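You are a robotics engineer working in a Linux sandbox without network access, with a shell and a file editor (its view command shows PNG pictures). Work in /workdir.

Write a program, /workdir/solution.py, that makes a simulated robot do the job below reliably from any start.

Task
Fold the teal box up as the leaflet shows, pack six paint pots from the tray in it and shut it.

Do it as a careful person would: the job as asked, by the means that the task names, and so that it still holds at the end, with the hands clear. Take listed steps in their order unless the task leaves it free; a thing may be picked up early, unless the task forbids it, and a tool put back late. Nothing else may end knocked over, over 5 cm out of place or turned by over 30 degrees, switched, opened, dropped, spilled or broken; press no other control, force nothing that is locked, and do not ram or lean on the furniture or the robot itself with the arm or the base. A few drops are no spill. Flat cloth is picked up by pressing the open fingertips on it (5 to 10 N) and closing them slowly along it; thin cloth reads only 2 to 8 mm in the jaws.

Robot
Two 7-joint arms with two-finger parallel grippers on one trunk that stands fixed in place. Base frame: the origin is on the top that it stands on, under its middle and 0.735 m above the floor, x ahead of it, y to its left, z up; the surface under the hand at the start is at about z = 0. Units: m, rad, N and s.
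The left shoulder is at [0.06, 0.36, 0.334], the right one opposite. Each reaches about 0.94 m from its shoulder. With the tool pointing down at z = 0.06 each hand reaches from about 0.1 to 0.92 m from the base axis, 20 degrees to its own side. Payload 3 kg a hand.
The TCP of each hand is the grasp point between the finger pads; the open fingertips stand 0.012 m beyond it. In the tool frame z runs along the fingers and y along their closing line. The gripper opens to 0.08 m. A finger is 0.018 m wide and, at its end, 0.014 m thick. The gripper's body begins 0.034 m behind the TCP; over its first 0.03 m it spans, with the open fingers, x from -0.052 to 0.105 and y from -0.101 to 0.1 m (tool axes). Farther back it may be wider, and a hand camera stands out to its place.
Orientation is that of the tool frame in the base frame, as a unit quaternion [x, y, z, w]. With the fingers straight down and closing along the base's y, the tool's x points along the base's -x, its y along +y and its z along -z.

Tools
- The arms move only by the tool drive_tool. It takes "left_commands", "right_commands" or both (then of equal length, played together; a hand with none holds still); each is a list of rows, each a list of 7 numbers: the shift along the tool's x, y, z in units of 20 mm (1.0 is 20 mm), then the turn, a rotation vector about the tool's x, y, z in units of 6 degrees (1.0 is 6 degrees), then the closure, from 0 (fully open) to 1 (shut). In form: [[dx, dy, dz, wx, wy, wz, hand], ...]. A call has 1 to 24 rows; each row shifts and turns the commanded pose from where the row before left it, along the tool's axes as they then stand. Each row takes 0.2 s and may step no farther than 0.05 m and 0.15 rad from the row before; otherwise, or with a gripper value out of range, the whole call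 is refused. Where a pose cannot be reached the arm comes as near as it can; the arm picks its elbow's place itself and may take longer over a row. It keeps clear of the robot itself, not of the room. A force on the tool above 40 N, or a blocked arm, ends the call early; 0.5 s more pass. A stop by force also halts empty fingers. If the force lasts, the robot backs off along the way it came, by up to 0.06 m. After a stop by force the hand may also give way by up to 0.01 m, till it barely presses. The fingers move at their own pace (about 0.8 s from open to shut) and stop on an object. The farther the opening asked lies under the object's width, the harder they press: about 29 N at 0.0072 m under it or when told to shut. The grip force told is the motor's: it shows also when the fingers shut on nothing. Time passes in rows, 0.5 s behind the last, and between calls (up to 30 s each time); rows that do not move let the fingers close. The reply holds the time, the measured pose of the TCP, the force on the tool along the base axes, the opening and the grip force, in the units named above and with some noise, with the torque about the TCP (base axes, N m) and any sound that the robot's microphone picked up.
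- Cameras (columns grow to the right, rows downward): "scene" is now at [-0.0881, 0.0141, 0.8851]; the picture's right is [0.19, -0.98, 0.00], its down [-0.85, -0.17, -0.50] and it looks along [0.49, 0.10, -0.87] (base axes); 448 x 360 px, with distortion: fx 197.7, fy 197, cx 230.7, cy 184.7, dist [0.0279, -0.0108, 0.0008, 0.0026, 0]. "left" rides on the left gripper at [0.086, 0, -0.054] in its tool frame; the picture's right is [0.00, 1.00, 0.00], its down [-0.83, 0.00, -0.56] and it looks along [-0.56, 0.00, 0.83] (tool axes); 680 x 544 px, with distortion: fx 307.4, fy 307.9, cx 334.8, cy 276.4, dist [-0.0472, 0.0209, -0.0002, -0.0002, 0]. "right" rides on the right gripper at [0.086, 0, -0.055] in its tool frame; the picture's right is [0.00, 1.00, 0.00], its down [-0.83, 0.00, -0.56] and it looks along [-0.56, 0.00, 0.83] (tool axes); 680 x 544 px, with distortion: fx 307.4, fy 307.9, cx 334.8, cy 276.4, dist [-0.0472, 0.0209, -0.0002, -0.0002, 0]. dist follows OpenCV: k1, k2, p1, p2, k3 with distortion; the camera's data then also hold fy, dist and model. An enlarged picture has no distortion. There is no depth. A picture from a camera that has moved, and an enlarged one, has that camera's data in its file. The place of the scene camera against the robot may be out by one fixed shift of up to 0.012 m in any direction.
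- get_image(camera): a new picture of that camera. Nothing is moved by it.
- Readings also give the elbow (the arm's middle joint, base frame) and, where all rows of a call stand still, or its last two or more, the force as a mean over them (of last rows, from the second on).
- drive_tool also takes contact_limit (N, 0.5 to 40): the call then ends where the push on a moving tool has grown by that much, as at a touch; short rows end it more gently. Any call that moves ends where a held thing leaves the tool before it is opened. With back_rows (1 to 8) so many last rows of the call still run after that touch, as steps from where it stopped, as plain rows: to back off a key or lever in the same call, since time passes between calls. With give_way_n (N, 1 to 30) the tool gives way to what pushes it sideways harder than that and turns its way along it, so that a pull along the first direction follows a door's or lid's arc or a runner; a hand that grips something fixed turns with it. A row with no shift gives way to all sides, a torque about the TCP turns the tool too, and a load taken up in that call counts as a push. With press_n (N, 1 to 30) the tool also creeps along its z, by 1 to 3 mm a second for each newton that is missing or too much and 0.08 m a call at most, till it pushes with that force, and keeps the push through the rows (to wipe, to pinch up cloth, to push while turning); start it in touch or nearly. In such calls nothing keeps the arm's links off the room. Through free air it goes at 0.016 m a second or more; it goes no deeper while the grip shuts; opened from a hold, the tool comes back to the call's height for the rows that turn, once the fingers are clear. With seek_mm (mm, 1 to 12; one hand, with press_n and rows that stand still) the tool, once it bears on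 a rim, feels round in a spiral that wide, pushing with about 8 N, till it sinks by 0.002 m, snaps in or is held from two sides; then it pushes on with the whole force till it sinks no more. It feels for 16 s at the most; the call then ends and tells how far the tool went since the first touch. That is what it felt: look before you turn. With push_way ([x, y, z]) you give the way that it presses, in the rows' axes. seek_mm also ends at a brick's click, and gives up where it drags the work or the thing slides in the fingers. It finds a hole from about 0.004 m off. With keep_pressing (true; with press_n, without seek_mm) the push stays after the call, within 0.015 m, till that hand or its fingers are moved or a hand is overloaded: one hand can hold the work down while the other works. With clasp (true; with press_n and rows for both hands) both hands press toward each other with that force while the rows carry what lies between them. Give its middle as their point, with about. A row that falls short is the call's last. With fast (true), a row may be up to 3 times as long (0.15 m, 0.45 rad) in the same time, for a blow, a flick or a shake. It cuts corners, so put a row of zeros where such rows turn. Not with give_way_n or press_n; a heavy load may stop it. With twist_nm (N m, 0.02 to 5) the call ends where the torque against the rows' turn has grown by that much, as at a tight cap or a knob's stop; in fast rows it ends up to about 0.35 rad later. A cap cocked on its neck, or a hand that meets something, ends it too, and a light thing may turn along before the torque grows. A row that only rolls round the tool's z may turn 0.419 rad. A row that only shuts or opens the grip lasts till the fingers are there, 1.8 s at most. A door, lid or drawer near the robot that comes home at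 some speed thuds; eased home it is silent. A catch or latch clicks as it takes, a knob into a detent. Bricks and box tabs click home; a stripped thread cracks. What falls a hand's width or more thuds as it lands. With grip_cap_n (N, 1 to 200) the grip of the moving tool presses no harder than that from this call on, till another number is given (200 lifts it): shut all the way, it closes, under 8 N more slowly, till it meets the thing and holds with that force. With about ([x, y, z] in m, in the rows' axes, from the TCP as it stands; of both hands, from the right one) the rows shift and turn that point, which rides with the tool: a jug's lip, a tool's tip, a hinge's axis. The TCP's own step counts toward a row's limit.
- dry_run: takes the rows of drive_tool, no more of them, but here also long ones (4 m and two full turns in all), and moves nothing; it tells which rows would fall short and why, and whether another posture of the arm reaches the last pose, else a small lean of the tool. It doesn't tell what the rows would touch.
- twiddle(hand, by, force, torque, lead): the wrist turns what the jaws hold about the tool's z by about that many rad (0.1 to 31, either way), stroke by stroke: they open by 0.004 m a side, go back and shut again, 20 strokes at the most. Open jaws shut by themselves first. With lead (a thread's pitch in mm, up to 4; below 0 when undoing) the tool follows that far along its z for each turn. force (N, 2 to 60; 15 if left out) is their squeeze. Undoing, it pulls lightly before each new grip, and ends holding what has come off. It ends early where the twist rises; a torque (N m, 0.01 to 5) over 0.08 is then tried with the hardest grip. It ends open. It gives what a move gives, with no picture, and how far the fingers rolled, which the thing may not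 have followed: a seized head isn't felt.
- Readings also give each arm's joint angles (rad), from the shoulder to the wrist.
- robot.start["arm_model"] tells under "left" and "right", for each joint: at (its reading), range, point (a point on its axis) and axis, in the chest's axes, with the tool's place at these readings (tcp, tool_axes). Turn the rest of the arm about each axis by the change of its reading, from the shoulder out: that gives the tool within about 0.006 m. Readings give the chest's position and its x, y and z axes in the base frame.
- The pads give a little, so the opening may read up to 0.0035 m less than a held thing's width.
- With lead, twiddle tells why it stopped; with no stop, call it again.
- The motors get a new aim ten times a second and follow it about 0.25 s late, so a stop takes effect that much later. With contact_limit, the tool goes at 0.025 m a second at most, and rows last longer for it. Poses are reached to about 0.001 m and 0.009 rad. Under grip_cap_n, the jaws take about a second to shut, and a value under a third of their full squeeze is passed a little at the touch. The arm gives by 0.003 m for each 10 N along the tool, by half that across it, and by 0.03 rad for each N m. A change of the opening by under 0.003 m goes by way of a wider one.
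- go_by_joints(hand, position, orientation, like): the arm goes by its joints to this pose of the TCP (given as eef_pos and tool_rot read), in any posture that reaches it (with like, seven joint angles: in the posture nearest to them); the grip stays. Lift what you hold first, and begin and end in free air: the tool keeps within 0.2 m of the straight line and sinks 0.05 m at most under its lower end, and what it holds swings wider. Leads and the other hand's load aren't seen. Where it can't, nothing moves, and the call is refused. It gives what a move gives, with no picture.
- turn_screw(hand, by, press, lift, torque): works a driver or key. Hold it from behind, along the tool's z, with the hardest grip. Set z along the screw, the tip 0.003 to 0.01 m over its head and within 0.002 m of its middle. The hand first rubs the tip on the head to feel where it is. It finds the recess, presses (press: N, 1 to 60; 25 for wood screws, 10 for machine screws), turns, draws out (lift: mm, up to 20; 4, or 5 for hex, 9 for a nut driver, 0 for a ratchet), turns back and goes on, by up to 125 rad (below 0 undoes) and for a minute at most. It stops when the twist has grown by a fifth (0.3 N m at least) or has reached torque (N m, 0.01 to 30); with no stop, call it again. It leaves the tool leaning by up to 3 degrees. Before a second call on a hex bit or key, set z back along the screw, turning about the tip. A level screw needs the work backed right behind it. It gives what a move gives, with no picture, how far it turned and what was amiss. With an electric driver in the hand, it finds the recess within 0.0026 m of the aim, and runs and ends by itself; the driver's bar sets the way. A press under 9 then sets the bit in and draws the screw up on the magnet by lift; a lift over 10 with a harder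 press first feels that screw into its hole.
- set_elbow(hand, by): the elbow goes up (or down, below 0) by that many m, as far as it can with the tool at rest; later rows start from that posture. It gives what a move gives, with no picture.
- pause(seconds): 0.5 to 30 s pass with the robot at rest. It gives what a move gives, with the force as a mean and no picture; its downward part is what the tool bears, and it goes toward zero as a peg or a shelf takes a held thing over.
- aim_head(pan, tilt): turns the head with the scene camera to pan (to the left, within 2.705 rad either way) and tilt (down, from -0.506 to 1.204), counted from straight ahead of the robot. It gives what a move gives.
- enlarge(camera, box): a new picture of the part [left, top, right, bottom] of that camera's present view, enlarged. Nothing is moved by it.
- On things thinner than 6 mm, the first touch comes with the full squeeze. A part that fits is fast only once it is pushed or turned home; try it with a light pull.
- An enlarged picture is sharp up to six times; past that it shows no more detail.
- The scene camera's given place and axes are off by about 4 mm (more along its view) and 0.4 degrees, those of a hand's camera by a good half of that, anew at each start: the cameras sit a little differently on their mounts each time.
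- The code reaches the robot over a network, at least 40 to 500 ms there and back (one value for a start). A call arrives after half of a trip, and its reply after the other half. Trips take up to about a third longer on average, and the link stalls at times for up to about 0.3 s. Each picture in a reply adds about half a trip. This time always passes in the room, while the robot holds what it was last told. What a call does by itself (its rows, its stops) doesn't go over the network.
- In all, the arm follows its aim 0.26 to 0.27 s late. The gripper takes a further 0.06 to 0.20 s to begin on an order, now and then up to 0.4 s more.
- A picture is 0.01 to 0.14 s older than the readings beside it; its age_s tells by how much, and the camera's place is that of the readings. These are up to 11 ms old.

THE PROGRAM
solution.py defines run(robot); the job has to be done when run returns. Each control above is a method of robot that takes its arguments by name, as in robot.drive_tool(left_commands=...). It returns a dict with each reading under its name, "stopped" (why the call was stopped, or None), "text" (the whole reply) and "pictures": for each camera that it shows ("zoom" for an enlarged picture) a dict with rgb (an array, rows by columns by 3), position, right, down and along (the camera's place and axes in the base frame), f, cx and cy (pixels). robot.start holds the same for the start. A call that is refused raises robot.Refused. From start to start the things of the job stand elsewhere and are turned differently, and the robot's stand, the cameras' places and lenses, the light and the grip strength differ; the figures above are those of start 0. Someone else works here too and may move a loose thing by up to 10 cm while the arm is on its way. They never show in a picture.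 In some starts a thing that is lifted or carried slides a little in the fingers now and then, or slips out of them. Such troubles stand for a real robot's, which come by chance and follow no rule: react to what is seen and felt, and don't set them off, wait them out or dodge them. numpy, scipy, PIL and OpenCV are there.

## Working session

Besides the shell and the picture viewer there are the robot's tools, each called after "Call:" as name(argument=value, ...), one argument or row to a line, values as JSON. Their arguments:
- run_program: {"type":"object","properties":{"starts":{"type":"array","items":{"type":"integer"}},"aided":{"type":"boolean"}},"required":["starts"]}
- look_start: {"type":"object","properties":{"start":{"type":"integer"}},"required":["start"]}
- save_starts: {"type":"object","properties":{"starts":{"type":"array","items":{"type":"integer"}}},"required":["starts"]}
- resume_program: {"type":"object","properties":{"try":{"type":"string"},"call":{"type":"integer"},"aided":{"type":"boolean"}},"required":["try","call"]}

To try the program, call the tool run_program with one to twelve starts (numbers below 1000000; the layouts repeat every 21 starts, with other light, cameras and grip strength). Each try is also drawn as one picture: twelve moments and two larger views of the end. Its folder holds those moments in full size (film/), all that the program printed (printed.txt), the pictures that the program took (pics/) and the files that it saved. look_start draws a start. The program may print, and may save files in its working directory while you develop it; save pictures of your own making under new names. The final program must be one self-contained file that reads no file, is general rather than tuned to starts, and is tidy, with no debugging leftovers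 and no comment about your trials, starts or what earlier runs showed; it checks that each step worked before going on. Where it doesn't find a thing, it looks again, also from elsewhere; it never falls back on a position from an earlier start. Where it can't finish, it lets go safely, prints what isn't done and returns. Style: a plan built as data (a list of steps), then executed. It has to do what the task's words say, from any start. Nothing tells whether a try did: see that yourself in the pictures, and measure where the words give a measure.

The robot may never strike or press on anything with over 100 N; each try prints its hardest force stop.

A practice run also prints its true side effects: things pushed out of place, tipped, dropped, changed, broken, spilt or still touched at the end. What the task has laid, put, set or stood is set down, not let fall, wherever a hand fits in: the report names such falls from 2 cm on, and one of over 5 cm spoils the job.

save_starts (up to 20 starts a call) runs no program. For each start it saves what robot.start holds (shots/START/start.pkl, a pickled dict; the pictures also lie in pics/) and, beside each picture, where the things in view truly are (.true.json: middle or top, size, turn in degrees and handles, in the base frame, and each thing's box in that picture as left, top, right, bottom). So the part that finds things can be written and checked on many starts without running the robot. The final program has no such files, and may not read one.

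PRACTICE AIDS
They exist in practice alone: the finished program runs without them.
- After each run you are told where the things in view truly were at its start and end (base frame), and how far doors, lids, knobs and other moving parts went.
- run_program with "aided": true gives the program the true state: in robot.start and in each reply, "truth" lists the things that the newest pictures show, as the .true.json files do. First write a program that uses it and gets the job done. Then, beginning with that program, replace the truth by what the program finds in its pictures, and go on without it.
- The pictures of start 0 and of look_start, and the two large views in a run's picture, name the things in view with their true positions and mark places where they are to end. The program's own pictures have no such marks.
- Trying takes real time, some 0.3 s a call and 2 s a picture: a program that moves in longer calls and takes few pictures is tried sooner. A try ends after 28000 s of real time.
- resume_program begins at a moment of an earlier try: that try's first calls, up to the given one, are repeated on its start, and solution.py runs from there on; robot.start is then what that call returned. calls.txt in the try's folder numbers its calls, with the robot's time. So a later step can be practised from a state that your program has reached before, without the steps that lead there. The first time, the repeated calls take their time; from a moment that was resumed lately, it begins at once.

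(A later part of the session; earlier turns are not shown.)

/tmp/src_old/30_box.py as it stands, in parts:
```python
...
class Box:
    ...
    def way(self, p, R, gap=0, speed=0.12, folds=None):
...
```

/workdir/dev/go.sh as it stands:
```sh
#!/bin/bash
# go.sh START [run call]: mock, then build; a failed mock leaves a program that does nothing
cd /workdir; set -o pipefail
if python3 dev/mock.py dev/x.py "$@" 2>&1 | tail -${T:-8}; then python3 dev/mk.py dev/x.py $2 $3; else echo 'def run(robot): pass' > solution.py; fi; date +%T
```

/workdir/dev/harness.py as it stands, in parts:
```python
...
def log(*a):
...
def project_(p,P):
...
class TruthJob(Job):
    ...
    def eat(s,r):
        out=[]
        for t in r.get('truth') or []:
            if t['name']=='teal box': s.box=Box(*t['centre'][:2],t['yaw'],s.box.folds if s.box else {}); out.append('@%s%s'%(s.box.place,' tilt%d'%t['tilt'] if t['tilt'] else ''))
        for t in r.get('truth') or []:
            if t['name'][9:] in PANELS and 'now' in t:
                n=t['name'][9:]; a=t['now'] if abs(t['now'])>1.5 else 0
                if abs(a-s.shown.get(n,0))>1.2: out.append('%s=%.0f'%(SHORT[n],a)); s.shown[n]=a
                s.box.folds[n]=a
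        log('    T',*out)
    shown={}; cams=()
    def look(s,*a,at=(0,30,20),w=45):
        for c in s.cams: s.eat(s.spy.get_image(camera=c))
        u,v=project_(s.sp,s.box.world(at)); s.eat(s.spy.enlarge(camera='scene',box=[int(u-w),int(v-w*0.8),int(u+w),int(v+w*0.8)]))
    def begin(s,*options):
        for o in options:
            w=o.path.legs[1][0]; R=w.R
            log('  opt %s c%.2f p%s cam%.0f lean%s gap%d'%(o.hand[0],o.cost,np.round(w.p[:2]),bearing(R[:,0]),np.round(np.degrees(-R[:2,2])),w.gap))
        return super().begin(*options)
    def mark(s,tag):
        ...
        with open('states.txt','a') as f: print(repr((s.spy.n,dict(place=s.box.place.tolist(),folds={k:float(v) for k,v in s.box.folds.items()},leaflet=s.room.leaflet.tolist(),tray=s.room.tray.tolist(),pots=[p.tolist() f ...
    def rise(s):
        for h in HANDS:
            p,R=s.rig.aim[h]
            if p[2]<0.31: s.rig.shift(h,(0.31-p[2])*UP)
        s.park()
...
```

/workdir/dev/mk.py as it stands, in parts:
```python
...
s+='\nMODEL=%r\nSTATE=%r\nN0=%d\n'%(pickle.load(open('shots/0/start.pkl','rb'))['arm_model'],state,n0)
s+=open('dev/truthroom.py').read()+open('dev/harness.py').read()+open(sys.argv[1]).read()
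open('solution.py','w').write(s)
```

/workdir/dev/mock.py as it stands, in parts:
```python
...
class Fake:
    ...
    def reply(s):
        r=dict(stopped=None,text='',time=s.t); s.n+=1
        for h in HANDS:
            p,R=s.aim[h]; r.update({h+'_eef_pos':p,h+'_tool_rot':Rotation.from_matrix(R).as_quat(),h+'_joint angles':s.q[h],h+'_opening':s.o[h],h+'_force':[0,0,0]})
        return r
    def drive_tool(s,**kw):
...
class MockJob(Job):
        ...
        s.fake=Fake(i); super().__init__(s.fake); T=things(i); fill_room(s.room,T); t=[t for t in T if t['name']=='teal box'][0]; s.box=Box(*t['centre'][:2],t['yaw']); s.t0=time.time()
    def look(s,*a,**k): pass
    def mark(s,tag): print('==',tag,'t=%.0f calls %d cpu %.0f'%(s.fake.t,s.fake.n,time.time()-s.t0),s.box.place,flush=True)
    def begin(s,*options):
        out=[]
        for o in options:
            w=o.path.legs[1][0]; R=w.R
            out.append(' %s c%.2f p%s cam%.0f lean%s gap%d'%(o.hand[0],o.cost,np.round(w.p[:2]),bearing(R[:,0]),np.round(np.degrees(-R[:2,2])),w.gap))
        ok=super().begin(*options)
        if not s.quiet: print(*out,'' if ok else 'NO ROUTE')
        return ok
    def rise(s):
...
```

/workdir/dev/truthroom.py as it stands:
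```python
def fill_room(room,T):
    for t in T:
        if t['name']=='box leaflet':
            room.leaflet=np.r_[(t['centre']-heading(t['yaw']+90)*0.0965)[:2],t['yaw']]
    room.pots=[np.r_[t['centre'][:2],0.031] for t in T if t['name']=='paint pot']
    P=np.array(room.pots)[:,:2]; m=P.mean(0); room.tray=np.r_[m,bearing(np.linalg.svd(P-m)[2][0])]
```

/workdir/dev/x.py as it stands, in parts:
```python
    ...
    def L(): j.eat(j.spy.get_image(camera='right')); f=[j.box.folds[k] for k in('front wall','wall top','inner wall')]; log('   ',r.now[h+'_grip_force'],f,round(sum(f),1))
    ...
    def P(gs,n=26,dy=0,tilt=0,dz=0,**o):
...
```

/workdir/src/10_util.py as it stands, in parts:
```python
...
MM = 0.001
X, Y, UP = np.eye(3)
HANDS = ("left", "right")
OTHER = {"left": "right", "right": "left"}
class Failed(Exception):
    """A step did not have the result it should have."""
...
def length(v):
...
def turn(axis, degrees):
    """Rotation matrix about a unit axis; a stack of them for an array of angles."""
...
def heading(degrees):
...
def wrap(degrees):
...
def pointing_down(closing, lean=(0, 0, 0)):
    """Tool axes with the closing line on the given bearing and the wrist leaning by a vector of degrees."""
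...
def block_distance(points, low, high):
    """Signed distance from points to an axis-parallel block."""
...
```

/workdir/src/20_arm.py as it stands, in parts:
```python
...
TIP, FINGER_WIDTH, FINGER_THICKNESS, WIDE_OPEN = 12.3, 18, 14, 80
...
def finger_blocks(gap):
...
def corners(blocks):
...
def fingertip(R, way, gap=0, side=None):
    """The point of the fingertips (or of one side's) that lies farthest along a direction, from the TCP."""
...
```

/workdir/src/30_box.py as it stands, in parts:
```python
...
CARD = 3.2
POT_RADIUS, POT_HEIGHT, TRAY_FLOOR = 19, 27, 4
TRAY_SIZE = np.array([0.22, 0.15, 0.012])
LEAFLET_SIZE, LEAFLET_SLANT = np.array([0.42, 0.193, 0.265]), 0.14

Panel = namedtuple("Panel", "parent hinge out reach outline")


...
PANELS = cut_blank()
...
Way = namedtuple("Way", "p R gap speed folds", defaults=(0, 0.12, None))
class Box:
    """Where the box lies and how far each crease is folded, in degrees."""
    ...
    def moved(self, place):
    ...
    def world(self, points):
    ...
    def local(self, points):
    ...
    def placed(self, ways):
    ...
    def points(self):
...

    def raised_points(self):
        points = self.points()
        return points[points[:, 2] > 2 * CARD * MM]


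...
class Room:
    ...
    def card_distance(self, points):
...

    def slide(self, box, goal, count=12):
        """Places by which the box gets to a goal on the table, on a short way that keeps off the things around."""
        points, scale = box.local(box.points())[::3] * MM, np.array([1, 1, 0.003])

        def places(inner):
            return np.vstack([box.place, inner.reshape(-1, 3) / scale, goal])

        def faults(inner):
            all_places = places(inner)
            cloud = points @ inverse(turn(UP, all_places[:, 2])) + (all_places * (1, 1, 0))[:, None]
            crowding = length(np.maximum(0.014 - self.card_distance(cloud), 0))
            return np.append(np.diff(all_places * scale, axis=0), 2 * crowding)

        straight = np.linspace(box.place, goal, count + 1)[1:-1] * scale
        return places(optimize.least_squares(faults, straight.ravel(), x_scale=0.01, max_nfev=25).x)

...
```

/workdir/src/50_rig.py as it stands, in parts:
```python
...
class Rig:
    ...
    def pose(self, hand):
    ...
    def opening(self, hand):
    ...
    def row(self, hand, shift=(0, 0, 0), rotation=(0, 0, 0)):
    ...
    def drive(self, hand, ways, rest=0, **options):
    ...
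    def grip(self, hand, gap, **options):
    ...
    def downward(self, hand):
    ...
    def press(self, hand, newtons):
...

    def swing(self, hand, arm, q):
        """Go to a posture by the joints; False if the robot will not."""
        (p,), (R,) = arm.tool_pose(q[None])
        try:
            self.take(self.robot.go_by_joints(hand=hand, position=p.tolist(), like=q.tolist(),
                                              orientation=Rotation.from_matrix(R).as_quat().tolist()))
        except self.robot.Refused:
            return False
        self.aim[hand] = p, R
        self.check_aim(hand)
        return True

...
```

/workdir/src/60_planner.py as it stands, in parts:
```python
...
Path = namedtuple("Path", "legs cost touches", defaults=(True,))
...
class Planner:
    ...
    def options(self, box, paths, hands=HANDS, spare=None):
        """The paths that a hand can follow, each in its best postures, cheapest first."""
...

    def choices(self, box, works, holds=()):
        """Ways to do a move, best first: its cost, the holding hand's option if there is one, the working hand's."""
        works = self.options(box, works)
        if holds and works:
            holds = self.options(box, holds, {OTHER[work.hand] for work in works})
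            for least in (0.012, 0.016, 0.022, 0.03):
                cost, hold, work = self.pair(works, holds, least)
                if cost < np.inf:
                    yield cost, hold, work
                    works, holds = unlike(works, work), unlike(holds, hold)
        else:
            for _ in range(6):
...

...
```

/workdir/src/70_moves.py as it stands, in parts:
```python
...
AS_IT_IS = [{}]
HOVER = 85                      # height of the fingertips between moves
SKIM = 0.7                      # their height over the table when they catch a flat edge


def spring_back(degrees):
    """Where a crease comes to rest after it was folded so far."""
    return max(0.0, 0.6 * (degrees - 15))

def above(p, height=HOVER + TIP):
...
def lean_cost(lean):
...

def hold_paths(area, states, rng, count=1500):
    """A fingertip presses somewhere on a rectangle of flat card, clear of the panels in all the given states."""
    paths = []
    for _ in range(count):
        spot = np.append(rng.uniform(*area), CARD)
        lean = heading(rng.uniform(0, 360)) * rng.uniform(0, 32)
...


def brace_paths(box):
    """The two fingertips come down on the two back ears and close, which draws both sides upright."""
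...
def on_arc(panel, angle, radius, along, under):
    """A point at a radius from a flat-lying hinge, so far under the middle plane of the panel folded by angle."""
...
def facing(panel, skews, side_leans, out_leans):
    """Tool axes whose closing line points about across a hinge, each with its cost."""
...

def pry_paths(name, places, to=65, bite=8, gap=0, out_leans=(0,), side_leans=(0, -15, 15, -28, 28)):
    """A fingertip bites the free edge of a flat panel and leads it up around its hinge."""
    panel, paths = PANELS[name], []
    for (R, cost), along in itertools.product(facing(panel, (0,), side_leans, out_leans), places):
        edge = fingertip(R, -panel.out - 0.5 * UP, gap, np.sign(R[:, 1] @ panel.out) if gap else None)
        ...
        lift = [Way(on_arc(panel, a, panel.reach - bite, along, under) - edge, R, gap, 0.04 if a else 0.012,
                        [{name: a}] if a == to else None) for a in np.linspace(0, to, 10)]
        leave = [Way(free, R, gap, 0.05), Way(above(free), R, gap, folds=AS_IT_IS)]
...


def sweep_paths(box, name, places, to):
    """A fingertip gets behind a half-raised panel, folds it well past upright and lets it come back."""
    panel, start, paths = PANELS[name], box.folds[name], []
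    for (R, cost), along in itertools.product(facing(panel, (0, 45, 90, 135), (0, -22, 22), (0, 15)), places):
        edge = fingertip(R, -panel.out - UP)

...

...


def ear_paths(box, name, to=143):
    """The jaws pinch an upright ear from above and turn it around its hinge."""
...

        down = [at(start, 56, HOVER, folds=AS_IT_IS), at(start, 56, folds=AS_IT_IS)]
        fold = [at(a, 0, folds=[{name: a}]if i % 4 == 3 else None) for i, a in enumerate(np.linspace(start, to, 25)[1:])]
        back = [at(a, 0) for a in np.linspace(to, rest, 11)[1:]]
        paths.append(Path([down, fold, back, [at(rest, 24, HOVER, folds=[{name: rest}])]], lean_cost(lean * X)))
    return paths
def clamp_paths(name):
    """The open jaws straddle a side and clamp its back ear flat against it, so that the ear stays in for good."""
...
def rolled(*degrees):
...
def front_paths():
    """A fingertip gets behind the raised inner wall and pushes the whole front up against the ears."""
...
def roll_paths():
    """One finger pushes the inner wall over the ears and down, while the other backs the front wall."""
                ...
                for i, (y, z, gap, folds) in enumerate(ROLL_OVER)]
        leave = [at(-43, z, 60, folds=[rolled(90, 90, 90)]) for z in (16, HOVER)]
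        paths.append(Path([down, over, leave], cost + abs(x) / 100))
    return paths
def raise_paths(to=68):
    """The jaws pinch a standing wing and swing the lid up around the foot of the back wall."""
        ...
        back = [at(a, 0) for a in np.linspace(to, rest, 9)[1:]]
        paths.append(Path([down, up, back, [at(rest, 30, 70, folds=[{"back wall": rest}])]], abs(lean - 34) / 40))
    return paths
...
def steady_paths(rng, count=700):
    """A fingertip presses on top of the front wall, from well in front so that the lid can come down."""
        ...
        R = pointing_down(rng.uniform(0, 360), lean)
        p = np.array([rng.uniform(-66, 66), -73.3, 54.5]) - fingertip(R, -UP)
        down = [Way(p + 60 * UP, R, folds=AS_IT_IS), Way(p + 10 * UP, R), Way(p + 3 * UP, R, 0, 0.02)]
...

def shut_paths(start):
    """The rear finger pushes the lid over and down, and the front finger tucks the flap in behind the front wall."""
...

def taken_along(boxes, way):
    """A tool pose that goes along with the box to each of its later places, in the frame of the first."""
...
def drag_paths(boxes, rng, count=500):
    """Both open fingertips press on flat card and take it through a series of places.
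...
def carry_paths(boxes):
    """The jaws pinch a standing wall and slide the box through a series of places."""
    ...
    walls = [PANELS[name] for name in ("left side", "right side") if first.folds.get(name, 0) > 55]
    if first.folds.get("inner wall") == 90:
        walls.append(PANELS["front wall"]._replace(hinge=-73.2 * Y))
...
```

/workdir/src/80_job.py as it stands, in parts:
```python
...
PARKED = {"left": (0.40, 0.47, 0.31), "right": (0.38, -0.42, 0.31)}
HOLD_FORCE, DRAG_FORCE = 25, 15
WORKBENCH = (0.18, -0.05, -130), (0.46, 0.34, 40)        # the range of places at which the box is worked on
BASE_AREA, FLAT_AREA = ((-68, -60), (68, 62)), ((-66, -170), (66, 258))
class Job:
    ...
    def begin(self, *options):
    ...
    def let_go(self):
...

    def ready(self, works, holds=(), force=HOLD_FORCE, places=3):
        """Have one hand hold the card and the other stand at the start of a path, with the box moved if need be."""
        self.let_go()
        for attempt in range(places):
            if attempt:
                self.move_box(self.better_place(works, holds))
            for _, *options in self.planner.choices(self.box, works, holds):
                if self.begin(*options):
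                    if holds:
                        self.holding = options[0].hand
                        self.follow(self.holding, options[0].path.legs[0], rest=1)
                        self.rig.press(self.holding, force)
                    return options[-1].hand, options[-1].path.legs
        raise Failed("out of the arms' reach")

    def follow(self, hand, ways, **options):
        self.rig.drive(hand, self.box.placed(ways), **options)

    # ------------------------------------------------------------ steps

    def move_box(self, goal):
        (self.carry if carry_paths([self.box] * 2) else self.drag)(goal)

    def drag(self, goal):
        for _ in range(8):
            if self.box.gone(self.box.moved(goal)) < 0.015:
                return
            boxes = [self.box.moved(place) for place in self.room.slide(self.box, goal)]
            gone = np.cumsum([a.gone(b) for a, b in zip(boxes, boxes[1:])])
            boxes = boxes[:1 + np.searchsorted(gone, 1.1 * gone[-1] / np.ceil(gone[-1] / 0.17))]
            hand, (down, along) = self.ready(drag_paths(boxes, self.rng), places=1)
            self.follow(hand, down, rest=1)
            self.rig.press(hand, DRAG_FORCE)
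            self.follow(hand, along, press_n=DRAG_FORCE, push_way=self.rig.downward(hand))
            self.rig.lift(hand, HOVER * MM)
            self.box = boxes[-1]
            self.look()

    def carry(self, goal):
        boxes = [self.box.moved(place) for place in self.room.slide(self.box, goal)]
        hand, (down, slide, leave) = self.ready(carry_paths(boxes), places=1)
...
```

View /workdir/my/m.jpg

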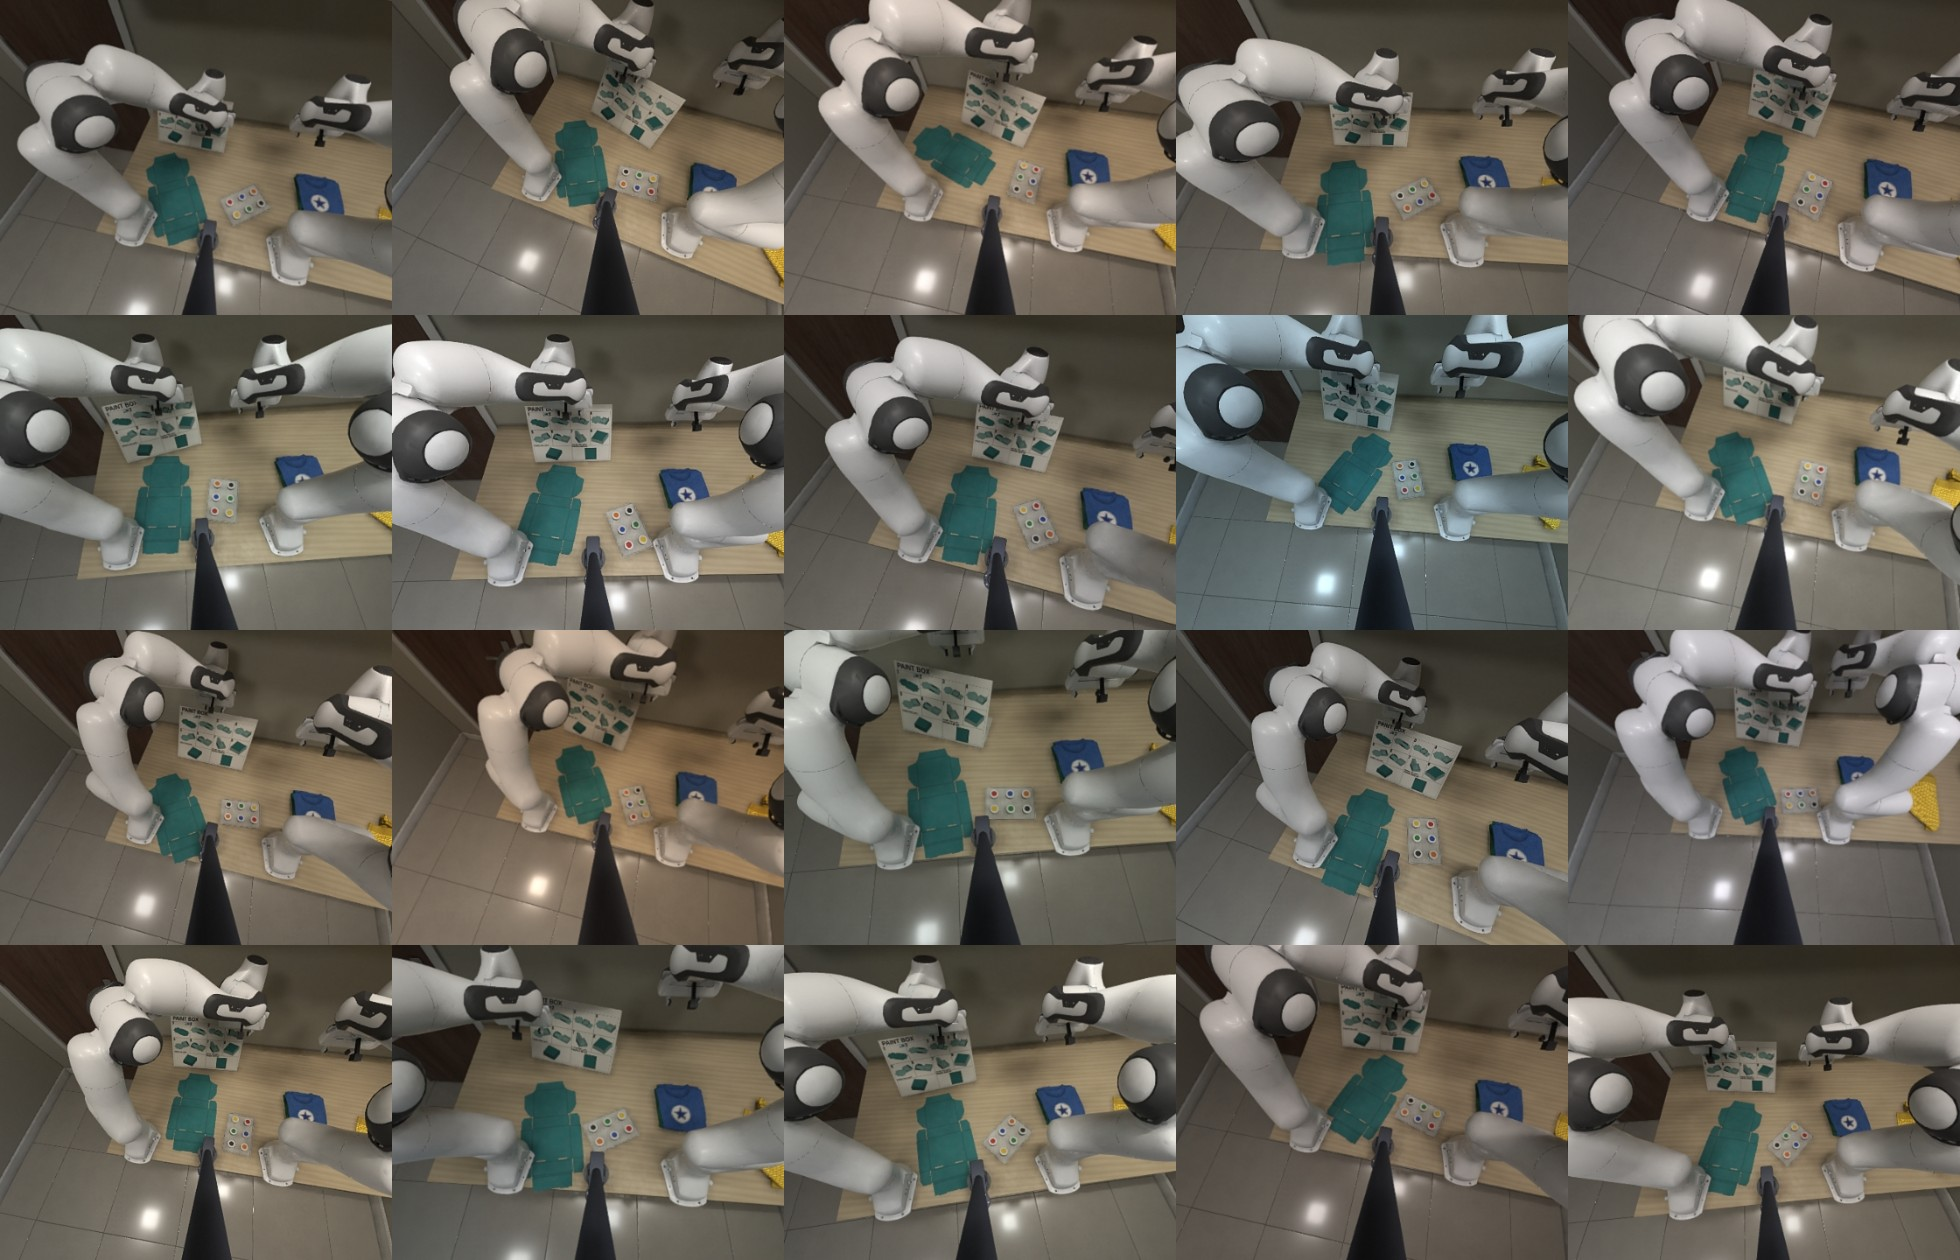

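```bash
cd /workdir; cp -r src /tmp/src_old; python3 - <<'E'
import re
s=open('src/70_moves.py').read()
s=s.replace('''def hold_paths(area, states, rng, count=1500):
    """A fingertip presses somewhere on a rectangle of flat card''','''def hold_paths(area, states, rng, height=CARD, count=1500):
    """A fingertip presses somewhere on a rectangle of level card''').replace("np.append(rng.uniform(*area), CARD)","np.append(rng.uniform(*area), height)")
s=s.replace("-73.3, 54.5])","RIM_Y, RIM_HEIGHT])")
s=s.replace('''        leave = [at(-43, z, 60, folds=[rolled(90, 90, 90)]) for z in (16, HOVER)]
        paths.append(Path([down, over, leave], cost + abs(x) / 100))''','''        paths.append(Path([down, over], cost + abs(x) / 100))''')
s=s.replace('''def taken_along(''','''def next_spot(packed, rng):
    """Where the next pot goes and the jaws' bearing there, in the roomiest packing of all that are still to come."""
    jaws, tips = corners(finger_blocks(POT_RELEASE)) * (1, 1, 0), finger_blocks(POT_RELEASE)[[0, 3]]

    def gaps(spots):
        places, found = [np.append(place[:2], 0) for place in packed], []
        for x, y, closing in spots.reshape(-1, 3):
            place, R = np.array([x, y, 0]), turn(UP, closing - 90)
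            others = np.reshape(places, (-1, 3)) - place
            found += [INSIDE - abs(place + jaws @ R.T).max(0)[:2], INSIDE - POT_RADIUS - 8 - abs(place[:2]),
                      length(others) - 2 * POT_RADIUS - 1, *(block_distance(others @ R, *tip) for tip in tips)]
            places.append(place)
        return np.concatenate(found)

    def improved(spots):
        return optimize.minimize(lambda v: -v[-1], np.append(spots, 0), method="SLSQP", options={"maxiter": 30, "ftol": 0.01},
                                 constraints={"type": "ineq", "fun": lambda v: gaps(v[:-1]) - v[-1]}).x[:-1]

    best = improved(PACKING[len(packed):])
    for _ in range(15):
        if gaps(best).min() < 2:
            guess = rng.uniform((-50, -38, 0), (50, 38, 180), (POTS - len(packed), 3))
            best = max(best, improved(guess), key=lambda spots: gaps(spots).min())
    return best[:3]


def pack_paths(lid, spot):
    """The jaws take a pot by its lid, lift it just over the walls and set it down on its spot in the box."""
    paths, goal = [], np.array([*spot[:2], CARD + POT_HEIGHT])
    for take, put, lean, gap in itertools.product(range(0, 360, 20), spot[2] + np.array([0, 180]), (0, -10, 10), (60, 48)):
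        def at(top, closing, gap, speed=0.12, folds=AS_IT_IS):
            R = pointing_down(closing) @ turn(Y, lean)
            return Way(top - POT_GRASP * UP - TIP * R[:, 2], R, gap, speed, folds)

        start, end, twist = above(lid, POT_CARRY), above(goal, POT_CARRY), wrap(put - take)
        across = [at(start + s * (end - start), take + s * twist, 2 * POT_RADIUS) for s in (0, 0.33, 0.67, 1)]
        paths.append(Path([[at(start, take, gap), at(lid, take, gap, 0.06)],
                           across + [at(goal + 10 * UP, put, 2 * POT_RADIUS, 0.06, None)],
                           [at(goal, put, POT_RELEASE, 0.01)], [at(end, put, POT_RELEASE, folds=None)]],
                          lean_cost(3 * lean * X) + abs(twist) / 400 + (60 - gap) / 12, False))
    return paths


def taken_along(''')
s=s.replace('''SKIM = 0.7                      # their height over the table when they catch a flat edge
''','''SKIM = 0.7                      # their height over the table when they catch a flat edge
POT_GRASP = 12                  # how far they reach down a pot
POT_RELEASE = 45                # the gap to which they open inside the box
POT_CARRY = 95                  # height of a pot's lid on its way into the box
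PACKING = [(-27, 39, 160), (-51, 2, 110), (-6, 1, 46), (-30, -36, 167), (40, 19, 120), (30, -24, 15)]
''')
s=s.replace('first.folds.get("inner wall") == 90','first.folds.get("wall top", 0) > 70')
open('src/70_moves.py','w').write(s)
s=open('src/30_box.py').read()
s=s.replace('''POT_RADIUS, POT_HEIGHT, TRAY_FLOOR = 19, 27, 4
''','''INSIDE = np.array([82.4, 68.4])             # half the room between the folded walls
RIM_Y, RIM_HEIGHT = -73.3, 54.5             # top of the folded front wall
POTS, POT_RADIUS, POT_HEIGHT, TRAY_FLOOR = 6, 19, 27, 4
''')
open('src/30_box.py','w').write(s)
E
python3 - <<'E'
exec(open('/workdir/dev/env.py').read())
rng=np.random.default_rng(0); P=[]
for k in range(6):
    t=time.time(); s=next_spot(P,rng); print(s,time.time()-t); P.append(s[:2]+rng.normal(0,1.5,2))
for i in range(20):
    pl,b=world(i); L=pl.room.leaflet; e=heading(L[2])[:2]*0.21
    print(i,b.place,'leaf',L[:2]-e,L[:2]+e,'tray',pl.room.tray, np.round([pl.room.card_distance(Box(*p,f).points()).min()*1000 for p,f in (((0.30,0.19,-15),{}),((0.355,0.2,-2),{'left side':76,'right side':76,'right back ear':0}),((0.225,0.095,-42),{**rolled(90,90,90),**{n:90 for n in PANELS if 'side' in n or 'ear' in n}}),((0.37,0.12,-2),{n:90 for n in PANELS if n not in('base','lid','back wall')}))]))
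E
```

```text
[-27.611  37.024 160.   ] 0.0686655044555664
[-51.069   0.516 110.   ] 0.04523205757141113
[ 1.027  2.092 46.   ] 0.05225872993469238
[-23.495 -35.495 167.   ] 0.023608922958374023
[ 44.453  14.842 117.893] 0.013640880584716797
[ 27.081 -34.539  15.233] 0.004594087600708008
0 [  0.14    0.191 -61.   ] leaf [0.506 0.413] [ 0.499 -0.007] tray [  0.208  -0.155 125.986] [25. 22. 22. 45.]
1 [  0.136   0.187 -62.   ] leaf [0.512 0.271] [ 0.382 -0.129] tray [  0.174  -0.115 -85.179] [ 16.   3. -10. -11.]
2 [  0.275   0.22  -21.   ] leaf [0.523 0.285] [ 0.4   -0.117] tray [  0.208  -0.151 -10.303] [49. 14. 15. -2.]
3 [  0.079   0.175 -81.   ] leaf [0.492 0.29 ] [ 0.492 -0.13 ] tray [  0.198  -0.162 119.004] [36. 48. 12. 35.]
4 [  0.152   0.168 -92.   ] leaf [0.55  0.332] [ 0.499 -0.085] tray [  0.173  -0.128 -12.505] [71. 78. 45. 62.]
5 [  0.141   0.18  -93.   ] leaf [0.424 0.374] [ 0.518 -0.035] tray [  0.18   -0.112 -11.62 ] [-32. -31. -30. -25.]
6 [   0.17     0.205 -100.   ] leaf [0.503 0.314] [ 0.51  -0.106] tray [ 0.128 -0.165 18.537] [43. 51. 23. 46.]
7 [  0.135   0.17  -85.   ] leaf [0.505 0.245] [ 0.49  -0.175] tray [ 0.197 -0.15  30.6  ] [42. 53. 19. 46.]
8 [   0.187    0.181 -119.   ] leaf [0.571 0.397] [ 0.505 -0.018] tray [   0.21    -0.132 -167.696] [35. 55. 31. 62.]
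9 [  0.116   0.189 -60.   ] leaf [0.576 0.411] [ 0.517 -0.005] tray [  0.196  -0.15  174.582] [71. 87. 60. 72.]
10 [  0.054   0.172 -58.   ] leaf [0.473 0.305] [ 0.458 -0.115] tray [  0.183  -0.14  -84.702] [14. 29. -9. 12.]
11 [  0.196   0.149 -61.   ] leaf [0.586 0.391] [ 0.506 -0.022] tray [ 0.179 -0.15  24.847] [50. 61. 21. 66.]
12 [  0.13    0.184 -83.   ] leaf [0.574 0.366] [ 0.43  -0.028] tray [  0.147  -0.129 -94.323] [43. 19.  9.  4.]
13 [  0.054   0.179 -91.   ] leaf [0.47  0.277] [ 0.419 -0.14 ] tray [   0.19   -0.12 -165.01] [ 11.  10. -17.  -8.]
14 [  0.185   0.128 -68.   ] leaf [0.562 0.242] [ 0.503 -0.174] tray [  0.141  -0.174 -85.283] [71. 96. 50. 81.]
15 [  0.185   0.111 -89.   ] leaf [0.533 0.295] [ 0.555 -0.125] tray [  0.138  -0.159 175.002] [71. 85. 53. 77.]
16 [  0.118   0.202 -80.   ] leaf [0.569 0.371] [ 0.489 -0.042] tray [  0.195  -0.054 -62.774] [-10.  27. -10.  49.]
17 [  0.163   0.136 -83.   ] leaf [0.488 0.367] [ 0.539 -0.05 ] tray [  0.184  -0.161 -51.24 ] [14. 10. 17. 30.]
18 [   0.185    0.139 -111.   ] leaf [0.504 0.326] [ 0.54  -0.093] tray [ 0.192 -0.15  72.421] [40. 45. 27. 47.]
19 [   0.174    0.186 -105.   ] leaf [0.579 0.331] [ 0.528 -0.086] tray [  0.207  -0.137 -48.555] [34. 77. 21. 91.]
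```

```bash
cd /workdir; python3 - <<'E'
s=open('src/80_job.py').read()
s=s[:s.index("    def ready(self")]+'''    def ready(self, works, holds=(), force=HOLD_FORCE, places=3):
        """Have one hand hold the card and the other stand at the start of a path, with the box moved if need be."""
        for attempt in range(places):
            if attempt:
                self.move_box(self.better_place(works, holds))
            for _, *options in self.planner.choices(self.box, works, holds):
                if self.begin(*options):
                    self.check_unmoved()
                    if holds:
                        self.holding = options[0].hand
                        self.follow(self.holding, options[0].path.legs[0], rest=1)
                        self.rig.press(self.holding, force)
                    return options[-1].hand, options[-1].path.legs
        raise Failed("out of the arms' reach")

    def follow(self, hand, ways, **options):
        self.rig.drive(hand, self.box.placed(ways), **options)

    def check_unmoved(self):
        planned = self.box
        self.look()
        if self.box.gone(planned) > 0.015:
            raise Failed("the box is not where it was")

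    def check_pinch(self, hand):
        if not CARD / 2 < self.rig.opening(hand) < 4 * CARD:
            raise Failed("the jaws do not hold the card")

    def check_fold(self, name, expected, least):
        self.let_go()
        self.box.folds[name] = expected
        self.look(name)
        if self.box.folds[name] < least:
            raise Failed(f"the {name} stands at only {self.box.folds[name]:.0f} degrees")

    # ------------------------------------------------------------ moving the box

    def bring(self, *place):
        self.move_box(self.room.settle(self.box.moved(place)))

    def move_box(self, goal):
        for _ in range(8):
            if self.box.gone(self.box.moved(goal)) < 0.015:
                return
            boxes = [self.box.moved(place) for place in self.room.slide(self.box, goal)]
            (self.carry if carry_paths(boxes) else self.drag)(boxes)
            self.look()
        raise Failed("the box does not follow the hand")

    def drag(self, boxes):
        gone = np.cumsum([a.gone(b) for a, b in zip(boxes, boxes[1:])])
        boxes = boxes[:1 + np.searchsorted(gone, 1.1 * gone[-1] / np.ceil(gone[-1] / 0.17))]
        hand, (down, along) = self.ready(drag_paths(boxes, self.rng), places=1)
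        self.follow(hand, down, rest=1)
        self.rig.press(hand, DRAG_FORCE)
        self.follow(hand, along, press_n=DRAG_FORCE, push_way=self.rig.downward(hand))
        self.rig.lift(hand, HOVER * MM)
        self.box = boxes[-1]

    def carry(self, boxes):
        hand, (down, slide, leave) = self.ready(carry_paths(boxes), places=1)
        self.lead(hand, down, slide, leave)
        self.box = boxes[-1]

    def lead(self, hand, down, along, leave):
        """Pinch the card, take it along some ways and let it go."""
        self.follow(hand, down)
        self.rig.grip(hand, 0)
        self.check_pinch(hand)
        self.follow(hand, along, rest=1)
        self.check_pinch(hand)
        self.rig.grip(hand, leave[0].gap)
        self.follow(hand, leave)

    # ------------------------------------------------------------ folding

    def skim(self, hand, ways):
        """Go down to just over the table, and correct the height by what the arm reads."""
        self.follow(hand, ways, rest=1)
        for _ in range(3):
            miss = ways[-1].p[2] * MM - self.rig.pose(hand)[0][2]
            if abs(miss) < 0.3 * MM:
                break
            self.rig.shift(hand, 0.8 * miss * UP, rest=1)

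    def pry(self, name, area):
        holds = hold_paths(area, [{name: 35}, {name: 65}], self.rng)
        hand, (down, low, bite, lift, leave) = self.ready(pry_paths(name), holds)
        self.follow(hand, down, rest=1)
        self.skim(hand, low)
        self.follow(hand, bite, rest=2)
        self.follow(hand, lift + leave)
        self.check_fold(name, spring_back(55), PRIED)

    def fold_up(self, name, to, pry_area, sweep_area):
        if self.box.folds.get(name, 0) < PRIED:
            self.pry(name, pry_area)
        holds = hold_paths(sweep_area, [{name: a} for a in np.linspace(self.box.folds[name], to, 6)], self.rng)
        hand, (down, fold, back, leave) = self.ready(sweep_paths(self.box, name, to), holds)
        self.follow(hand, down + fold, rest=2)
        self.follow(hand, back + leave)
        self.check_fold(name, spring_back(to), spring_back(to) - 10)

    def turn_ear(self, name):
        holds = hold_paths(FLAT_AREA, [{name: a} for a in range(0, 151, 30)], self.rng)
        hand, legs = self.ready(ear_paths(self.box, name), holds)
        self.lead(hand, *legs)
        self.check_fold(name, spring_back(EAR_TURN), 55)

    def raise_front(self):
        holds = hold_paths(((-50, 0), (50, 55)), [rolled(91, 10, 58)], self.rng)
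        hand, (down, push, leave) = self.ready(front_paths(), holds)
        self.follow(hand, down + push, rest=2)
        self.follow(hand, leave)
        self.box.folds["inner wall"] = spring_back(65)
        self.check_fold("front wall", spring_back(91), 35)

    def roll_in(self):
        hand, (down, over) = self.ready(roll_paths(), brace_paths(self.box), BRACE_FORCE)
        self.rig.heard = ""
        self.follow(hand, down + over)
        self.rig.bear(hand, [10] * 7 + [14] * 5, 26)
        self.rig.gap[self.holding] = 47
        for force in (18, 22, 26, 18, 22, 26):
            if "click" not in self.rig.heard:
                self.rig.press(self.holding, BRACE_FORCE)
                self.seat_tabs(hand, force)
        self.rig.grip(hand, 36)
        self.rig.lift(hand, HOVER * MM)
        if "click" not in self.rig.heard:
            raise Failed("the tabs did not click into their slots")
        self.box.folds.update({name: 90 for name in PANELS if "side" in name or "front" in name}, **rolled(90, 88, 92))
        self.check_fold("front wall", 90, 80)

    def seat_tabs(self, hand, force):
        """With the palm on the wall, the jaws squeeze the tabs over their slots and then open to let them drop in."""
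        inward = self.box.axes[:, 1]
        ease = np.clip((self.rig.force(hand) @ inward + 5) / ARM_STIFFNESS, -3 * MM, 3 * MM)
        self.rig.bear(hand, [14] * 4 + [0] * 7, force, ease * inward, grip_cap_n=26)
        self.rig.bear(hand, [0] * 8, 30)
        self.rig.bear(hand, [0] * 12, None, -3 * MM * UP)
        self.rig.bear(hand, [20] * 10, 29, grip_cap_n=200)

    def clamp_ear(self, name):
        hand, (down, fold, leave) = self.ready(clamp_paths(name), hold_paths(BASE_AREA, AS_IT_IS, self.rng), LIGHT_FORCE)
        self.follow(hand, down + fold, rest=3)
        self.follow(hand, leave)
        self.check_fold(name, spring_back(170), 80)

    def raise_lid(self):
        holds = hold_paths(((-65, RIM_Y), (65, RIM_Y)), AS_IT_IS, self.rng, RIM_HEIGHT)
        hand, legs = self.ready(raise_paths(), holds, LIGHT_FORCE)
        self.lead(hand, *legs)
        self.check_fold("back wall", 22, 12)

    # ------------------------------------------------------------ packing and shutting

    def pack(self, count):
        """Put pots into the box until so many are in it."""
        self.look_at_pots()
        for _ in range(POTS):
            packed = [self.box.local(pot) for pot in self.room.pots if self.box.holds(pot)]
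            if len(packed) >= count:
                return
            self.pack_one(next_spot(packed, self.rng))
            self.look()
            self.look_at_pots()
        raise Failed("the pots do not stay in the box")

    def reach_pot(self, spot):
        loose = [pot for pot in self.room.pots if not self.box.holds(pot)]
        for pot in sorted(loose, key=lambda pot: length(pot - self.box.origin)):
            for _, option in self.planner.choices(self.box, pack_paths(self.box.local(pot), spot), spare=pot):
                if self.begin(option):
                    return pot, option.hand, option.path.legs
        raise Failed("no pot is within reach")

    def pack_one(self, spot):
        pot, hand, (down, across, settle, leave) = self.reach_pot(spot)
        down = self.box.placed(down + across[:1])
        self.check_unmoved()
        self.look_at_pots()
        shift = min((other - pot for other in self.room.pots), key=length)
        if length(shift) > 0.012:
            raise Failed("the pot is not where it was")
        hover, low, lifted = (way._replace(p=way.p + shift) for way in down)
        self.rig.drive(hand, [hover, low], rest=1)
        self.rig.grip(hand, 0)
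        for ways in ([lifted], self.box.placed(across[1:])):
            self.check_pot(hand)
            self.rig.drive(hand, [way._replace(gap=0) for way in ways])
        self.check_pot(hand)
        self.follow(hand, [settle[0]._replace(gap=0)], contact_limit=5)
        self.rig.grip(hand, POT_RELEASE)
        self.follow(hand, leave)
        self.moved_pot(pot + shift, self.box.world((*spot[:2], CARD + POT_HEIGHT)))

    def moved_pot(self, old, new):
        self.room.pots = sorted(self.room.pots, key=lambda pot: length(pot - old))[1:] + [new]

    def check_pot(self, hand):
        if abs(self.rig.opening(hand) - 2 * POT_RADIUS) > 6:
            raise Failed("the jaws do not hold the pot")

    def shut(self):
        hand, (down, over, shut) = self.ready(shut_paths(self.box), steady_paths(self.rng), BRACE_FORCE)
        self.follow(hand, down + over)
        self.holding = None
        for way_out in ((0, -0.002, 0.012), (0, -0.04, 0)):
            self.rig.shift(OTHER[hand], self.box.axes @ way_out)
        self.follow(hand, shut)
        self.rig.press(hand, LIGHT_FORCE)
        self.rig.lift(hand, HOVER * MM)
        self.box.folds.update({"back wall": 90, "lid flap": 90})
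        self.check_fold("lid", 90, 84)
'''
s=s.replace("HOLD_FORCE, DRAG_FORCE = 25, 15","HOLD_FORCE, DRAG_FORCE, LIGHT_FORCE, BRACE_FORCE = 25, 15, 15, 12\nARM_STIFFNESS = 2400                    # N/m\nPRIED = 14                              # degrees from which a finger gets behind a panel")
open('src/80_job.py','w').write(s)

open('src/90_plan.py','w').write('''

# ---------------------------------------------------------------- the plan

Step = namedtuple("Step", "title action args", defaults=((),))

PLAN = [
    Step("find the box, the pots and the leaflet", "survey"),
    Step("bring the blank within reach of both hands", "bring", (0.30, 0.19, -15)),
    Step("fold up the left side", "fold_up", ("left side", 142, ((-55, -35), (30, 35)), ((-20, -62), (65, 62)))),
    Step("fold up the right side", "fold_up", ("right side", 142, ((-30, -35), (55, 35)), ((-60, -62), (20, 62)))),
    Step("turn in the left front ear", "turn_ear", ("left front ear",)),
    Step("turn in the right front ear", "turn_ear", ("right front ear",)),
    Step("bring the back ears and the front within reach", "bring", (0.355, 0.20, -2)),
    Step("turn in the left back ear", "turn_ear", ("left back ear",)),
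    Step("turn in the right back ear", "turn_ear", ("right back ear",)),
    Step("lift the edge of the inner wall", "pry", ("inner wall", ((-40, -40), (40, 120)))),
    Step("raise the front wall", "raise_front"),
    Step("roll the inner wall over the ears and click its tabs in", "roll_in"),
    Step("bring the lid within reach", "bring", (0.225, 0.095, -42)),
    Step("fold up the right wing", "fold_up", ("right lid wing", 170, *[((-60, 150), (20, 250))] * 2)),
    Step("fold up the left wing", "fold_up", ("left lid wing", 170, *[((-20, 150), (60, 250))] * 2)),
    Step("fold up the flap", "fold_up", ("lid flap", 115, *[((-45, 135), (45, 225))] * 2)),
    Step("bring the box between the arms", "bring", (0.37, 0.12, -2)),
    Step("crease the left back ear", "clamp_ear", ("left back ear",)),
    Step("crease the right back ear", "clamp_ear", ("right back ear",)),
    Step("raise the back wall", "raise_lid"),
    *(Step(f"pack pot {count}", "pack", (count,)) for count in range(1, POTS + 1)),
    Step("shut the lid", "shut"),
]
''')
s=open('src/70_moves.py').read()
s=s.replace('''def pry_paths(name, places, to=65, bite=8, gap=0, out_leans=(0,), side_leans=(0, -15, 15, -28, 28)):''','''def places_along(name):
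    return (-55, -25, 0, 25, 55) if "side" in name else (-15, 0, 15)


def pry_paths(name, to=65, bite=8):''')
a=s.index("    for (R, cost), along in itertools.product(facing(panel, (0,), side_leans"); b=s.index("def sweep_paths")
s=s[:a]+'''    for (R, cost), along in itertools.product(facing(panel, (0,), (0, -15, 15, -28, 28), (0,)), places_along(name)):
        edge = fingertip(R, -panel.out - 0.5 * UP)
        under = CARD / 2 - SKIM - edge[2] + fingertip(R, -UP)[2]
        low, free = (on_arc(panel, a, panel.reach + r, along, under) - edge for a, r in ((0, 7), (to - 15, 12)))
        down = [Way(above(low), R, folds=AS_IT_IS), Way(low + 10 * UP, R), Way(low + 2.5 * UP, R, 0, 0.02)]
        lift = [Way(on_arc(panel, a, panel.reach - bite, along, under) - edge, R, 0, 0.04 if a else 0.012,
                    [{name: a}] if a == to else None) for a in np.linspace(0, to, 10)]
        leave = [Way(free, R, 0, 0.05), Way(above(free), R, folds=AS_IT_IS)]
        paths.append(Path([down, [Way(low, R, 0, 0.005, AS_IT_IS)], lift[:1], lift[1:], leave], cost + (along / 80) ** 2))
    return paths


'''+s[b:]
s=s.replace("def sweep_paths(box, name, places, to):","def sweep_paths(box, name, to):").replace("(0, -22, 22), (0, 15)), places):","(0, -22, 22), (0, 15)), places_along(name)):")
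s=s.replace("def ear_paths(box, name, to=143):","def ear_paths(box, name, to=EAR_TURN):").replace("POT_GRASP = 12 ","EAR_TURN = 143                  # degrees to which pinching jaws can turn an ear\nPOT_GRASP = 12 ")
s=s.replace("Path([down, fold, back, [at(rest, 24","Path([down, fold + back, [at(rest, 24").replace("Path([down, up, back, [at(rest, 30","Path([down, up + back, [at(rest, 30").replace("[{name: a}]if","[{name: a}] if")
s=s.replace('''def shut_paths(start):''','''def shut_paths(box):''').replace('''    paths = []
    for x, half, side in itertools''','''    paths, start = [], box.folds["back wall"] + box.folds.get("lid", 0)
    for x, half, side in itertools''')
open('src/70_moves.py','w').write(s)

s=open('src/60_planner.py').read()
s=s.replace("def choices(self, box, works, holds=()):","def choices(self, box, works, holds=(), spare=None):").replace("works = self.options(box, works)\n","works = self.options(box, works, spare=spare)\n")
open('src/60_planner.py','w').write(s)

s=open('src/50_rig.py').read()
s=s.replace('''    def swing(self''','''    def bear(self, hand, gaps, newtons, shift=np.zeros(3), **options):
        """Keep a hard push on while the jaws go through some gaps. A stop by force only ends this one push."""
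        rows = []
        for self.gap[hand] in gaps:
            rows.append(self.row(hand, shift @ self.aim[hand][1] / len(gaps)))
        if newtons:
            options.update(press_n=newtons, keep_pressing=True)
        self.take(self.robot.drive_tool(**{hand + "_commands": rows}, **options), may_stop=True)
        self.aim[hand] = self.pose(hand)

    def swing(self''')
open('src/50_rig.py','w').write(s)

s=open('src/30_box.py').read()
s=s.replace('''    def raised_points(self):''','''    def holds(self, pot):
        return (abs(self.local(pot)[:2]) < INSIDE).all()

    def raised_points(self):''')
s=s.replace('''    def slide(self, box, goal, count=12):''','''    def settle(self, box):
        """The nearest place at which the box has room around it."""
        def faults(change):
            crowding = np.maximum(0.035 - self.card_distance(box.moved(box.place + change / PLACE_SCALE).points()[::3]), 0)
            return np.append(change, 2 * length(crowding))

        return box.place + optimize.least_squares(faults, np.zeros(3), x_scale=0.01, max_nfev=25).x / PLACE_SCALE

    def slide(self, box, goal, count=12):''')
s=s.replace("points, scale = box.local(box.points())[::3] * MM, np.array([1, 1, 0.003])","points = box.local(box.points())[::3] * MM").replace("/ scale, goal","/ PLACE_SCALE, goal").replace("[1:-1] * scale","[1:-1] * PLACE_SCALE")
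s=s.replace('''
Panel = named''','''PLACE_SCALE = np.array([1, 1, 0.003])       # makes a turn of the box comparable with a shift

Panel = named''')
open('src/30_box.py','w').write(s)

s=open('dev/mock.py').read()
s=s.replace("    def look(s,*a,**k): pass\n","""    def look(s,*a,**k): pass
    look_at_pots=check_pinch=check_pot=look
    def survey(s): s.rise()
    def better_place(s,*a):
        p=super().better_place(*a); print('   BETTER',p); return p
    def drag(s,b): print('   drag',end=''); super().drag(b)
    def carry(s,b): print('   carry',end=''); super().carry(b)
    def steps(s,a,b=None):
        for k,st in list(enumerate(PLAN))[a:b]: getattr(s,st.action)(*st.args); s.mark('%d %s'%(k,st.title))
""").replace("text='',time=s.t)","text='',time=s.t,heard='click')")
open('dev/mock.py','w').write(s)
s=open('dev/harness.py').read()
s=s.replace("    def rise(s):","""    def survey(s): s.rise(); s.look()
    def steps(s,a,b=None):
        for k,st in list(enumerate(PLAN))[a:b]: getattr(s,st.action)(*st.args); s.mark('%d %s'%(k,st.title))
    def look_at_pots(s):
        u,v=project_(s.sp,np.r_[s.room.tray[:2],0]); w=45; s.eat(s.spy.enlarge(camera='scene',box=[int(u-w),int(v-w*0.8),int(u+w),int(v+w*0.8)]))
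        log('   pots',np.round(s.box.local(np.array(s.room.pots))[:,:2]).tolist())
    def rise(s):""").replace("        log('    T',*out)","""        for t in r.get('truth') or []:
            if t['name']=='paint pot':
                p=np.r_[t['centre'][:2],0.031]; s.moved_pot(p,p)
                if t['tilt']>3: out.append('POT TILT %s'%t)
        if out and out!=[s.last]: log('    T',*out)
        s.last=out[0] if out else s.last""").replace("shown={}; cams=()","shown={}; cams=HANDS; last=None").replace("at=(0,30,20),w=45","at=(0,65,20),w=75")
open('dev/harness.py','w').write(s)
E
echo 'def main(j): j.steps(15)' > dev/x.py; T=60 dev/go.sh 11 049 314
```

```text
 r c0.05 p[ 30. 143.] cam-85 lean[ 3. -9.] gap0  l c0.33 p[-12. 334.] cam180 lean[-15.  -0.] gap0 
 r c0.38 p[-33. 142.] cam-65 lean[ 10. -17.] gap0  l c0.37 p[  0. 319.] cam90 lean[-0. 15.] gap0 
== 15 fold up the flap t=50 calls 23 cpu 6 [  0.224   0.098 -43.   ]
Traceback (most recent call last):
  File "/workdir/dev/mock.py", line 58, in <module>
    main(j)
    ~~~~^^^
  File "<string>", line 1, in main
  File "/workdir/dev/mock.py", line 36, in steps
    for k,st in list(enumerate(PLAN))[a:b]: getattr(s,st.action)(*st.args); s.mark('%d %s'%(k,st.title))
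                                            ~~~~~~~~~~~~~~~~~~~~^^^^^^^^^^
  File "/workdir/src/80_job.py", line 125, in bring
    self.move_box(self.room.settle(self.box.moved(place)))
    ~~~~~~~~~~~~~^^^^^^^^^^^^^^^^^^^^^^^^^^^^^^^^^^^^^^^^^
  File "/workdir/src/80_job.py", line 131, in move_box
    boxes = [self.box.moved(place) for place in self.room.slide(self.box, goal)]
                                                ~~~~~~~~~~~~~~~^^^^^^^^^^^^^^^^
  File "/workdir/src/30_box.py", line 182, in slide
    return places(optimize.least_squares(faults, straight.ravel(), x_scale=0.01, max_nfev=25).x)
                  ~~~~~~~~~~~~~~~~~~~~~~^^^^^^^^^^^^^^^^^^^^^^^^^^^^^^^^^^^^^^^^^^^^^^^^^^^^^
  File "/workdir/src/30_box.py", line 179, in faults
    return np.append(np.diff(all_places * scale, axis=0), 2 * crowding)
                                          ^^^^^
NameError: name 'scale' is not defined
21:20:02
```

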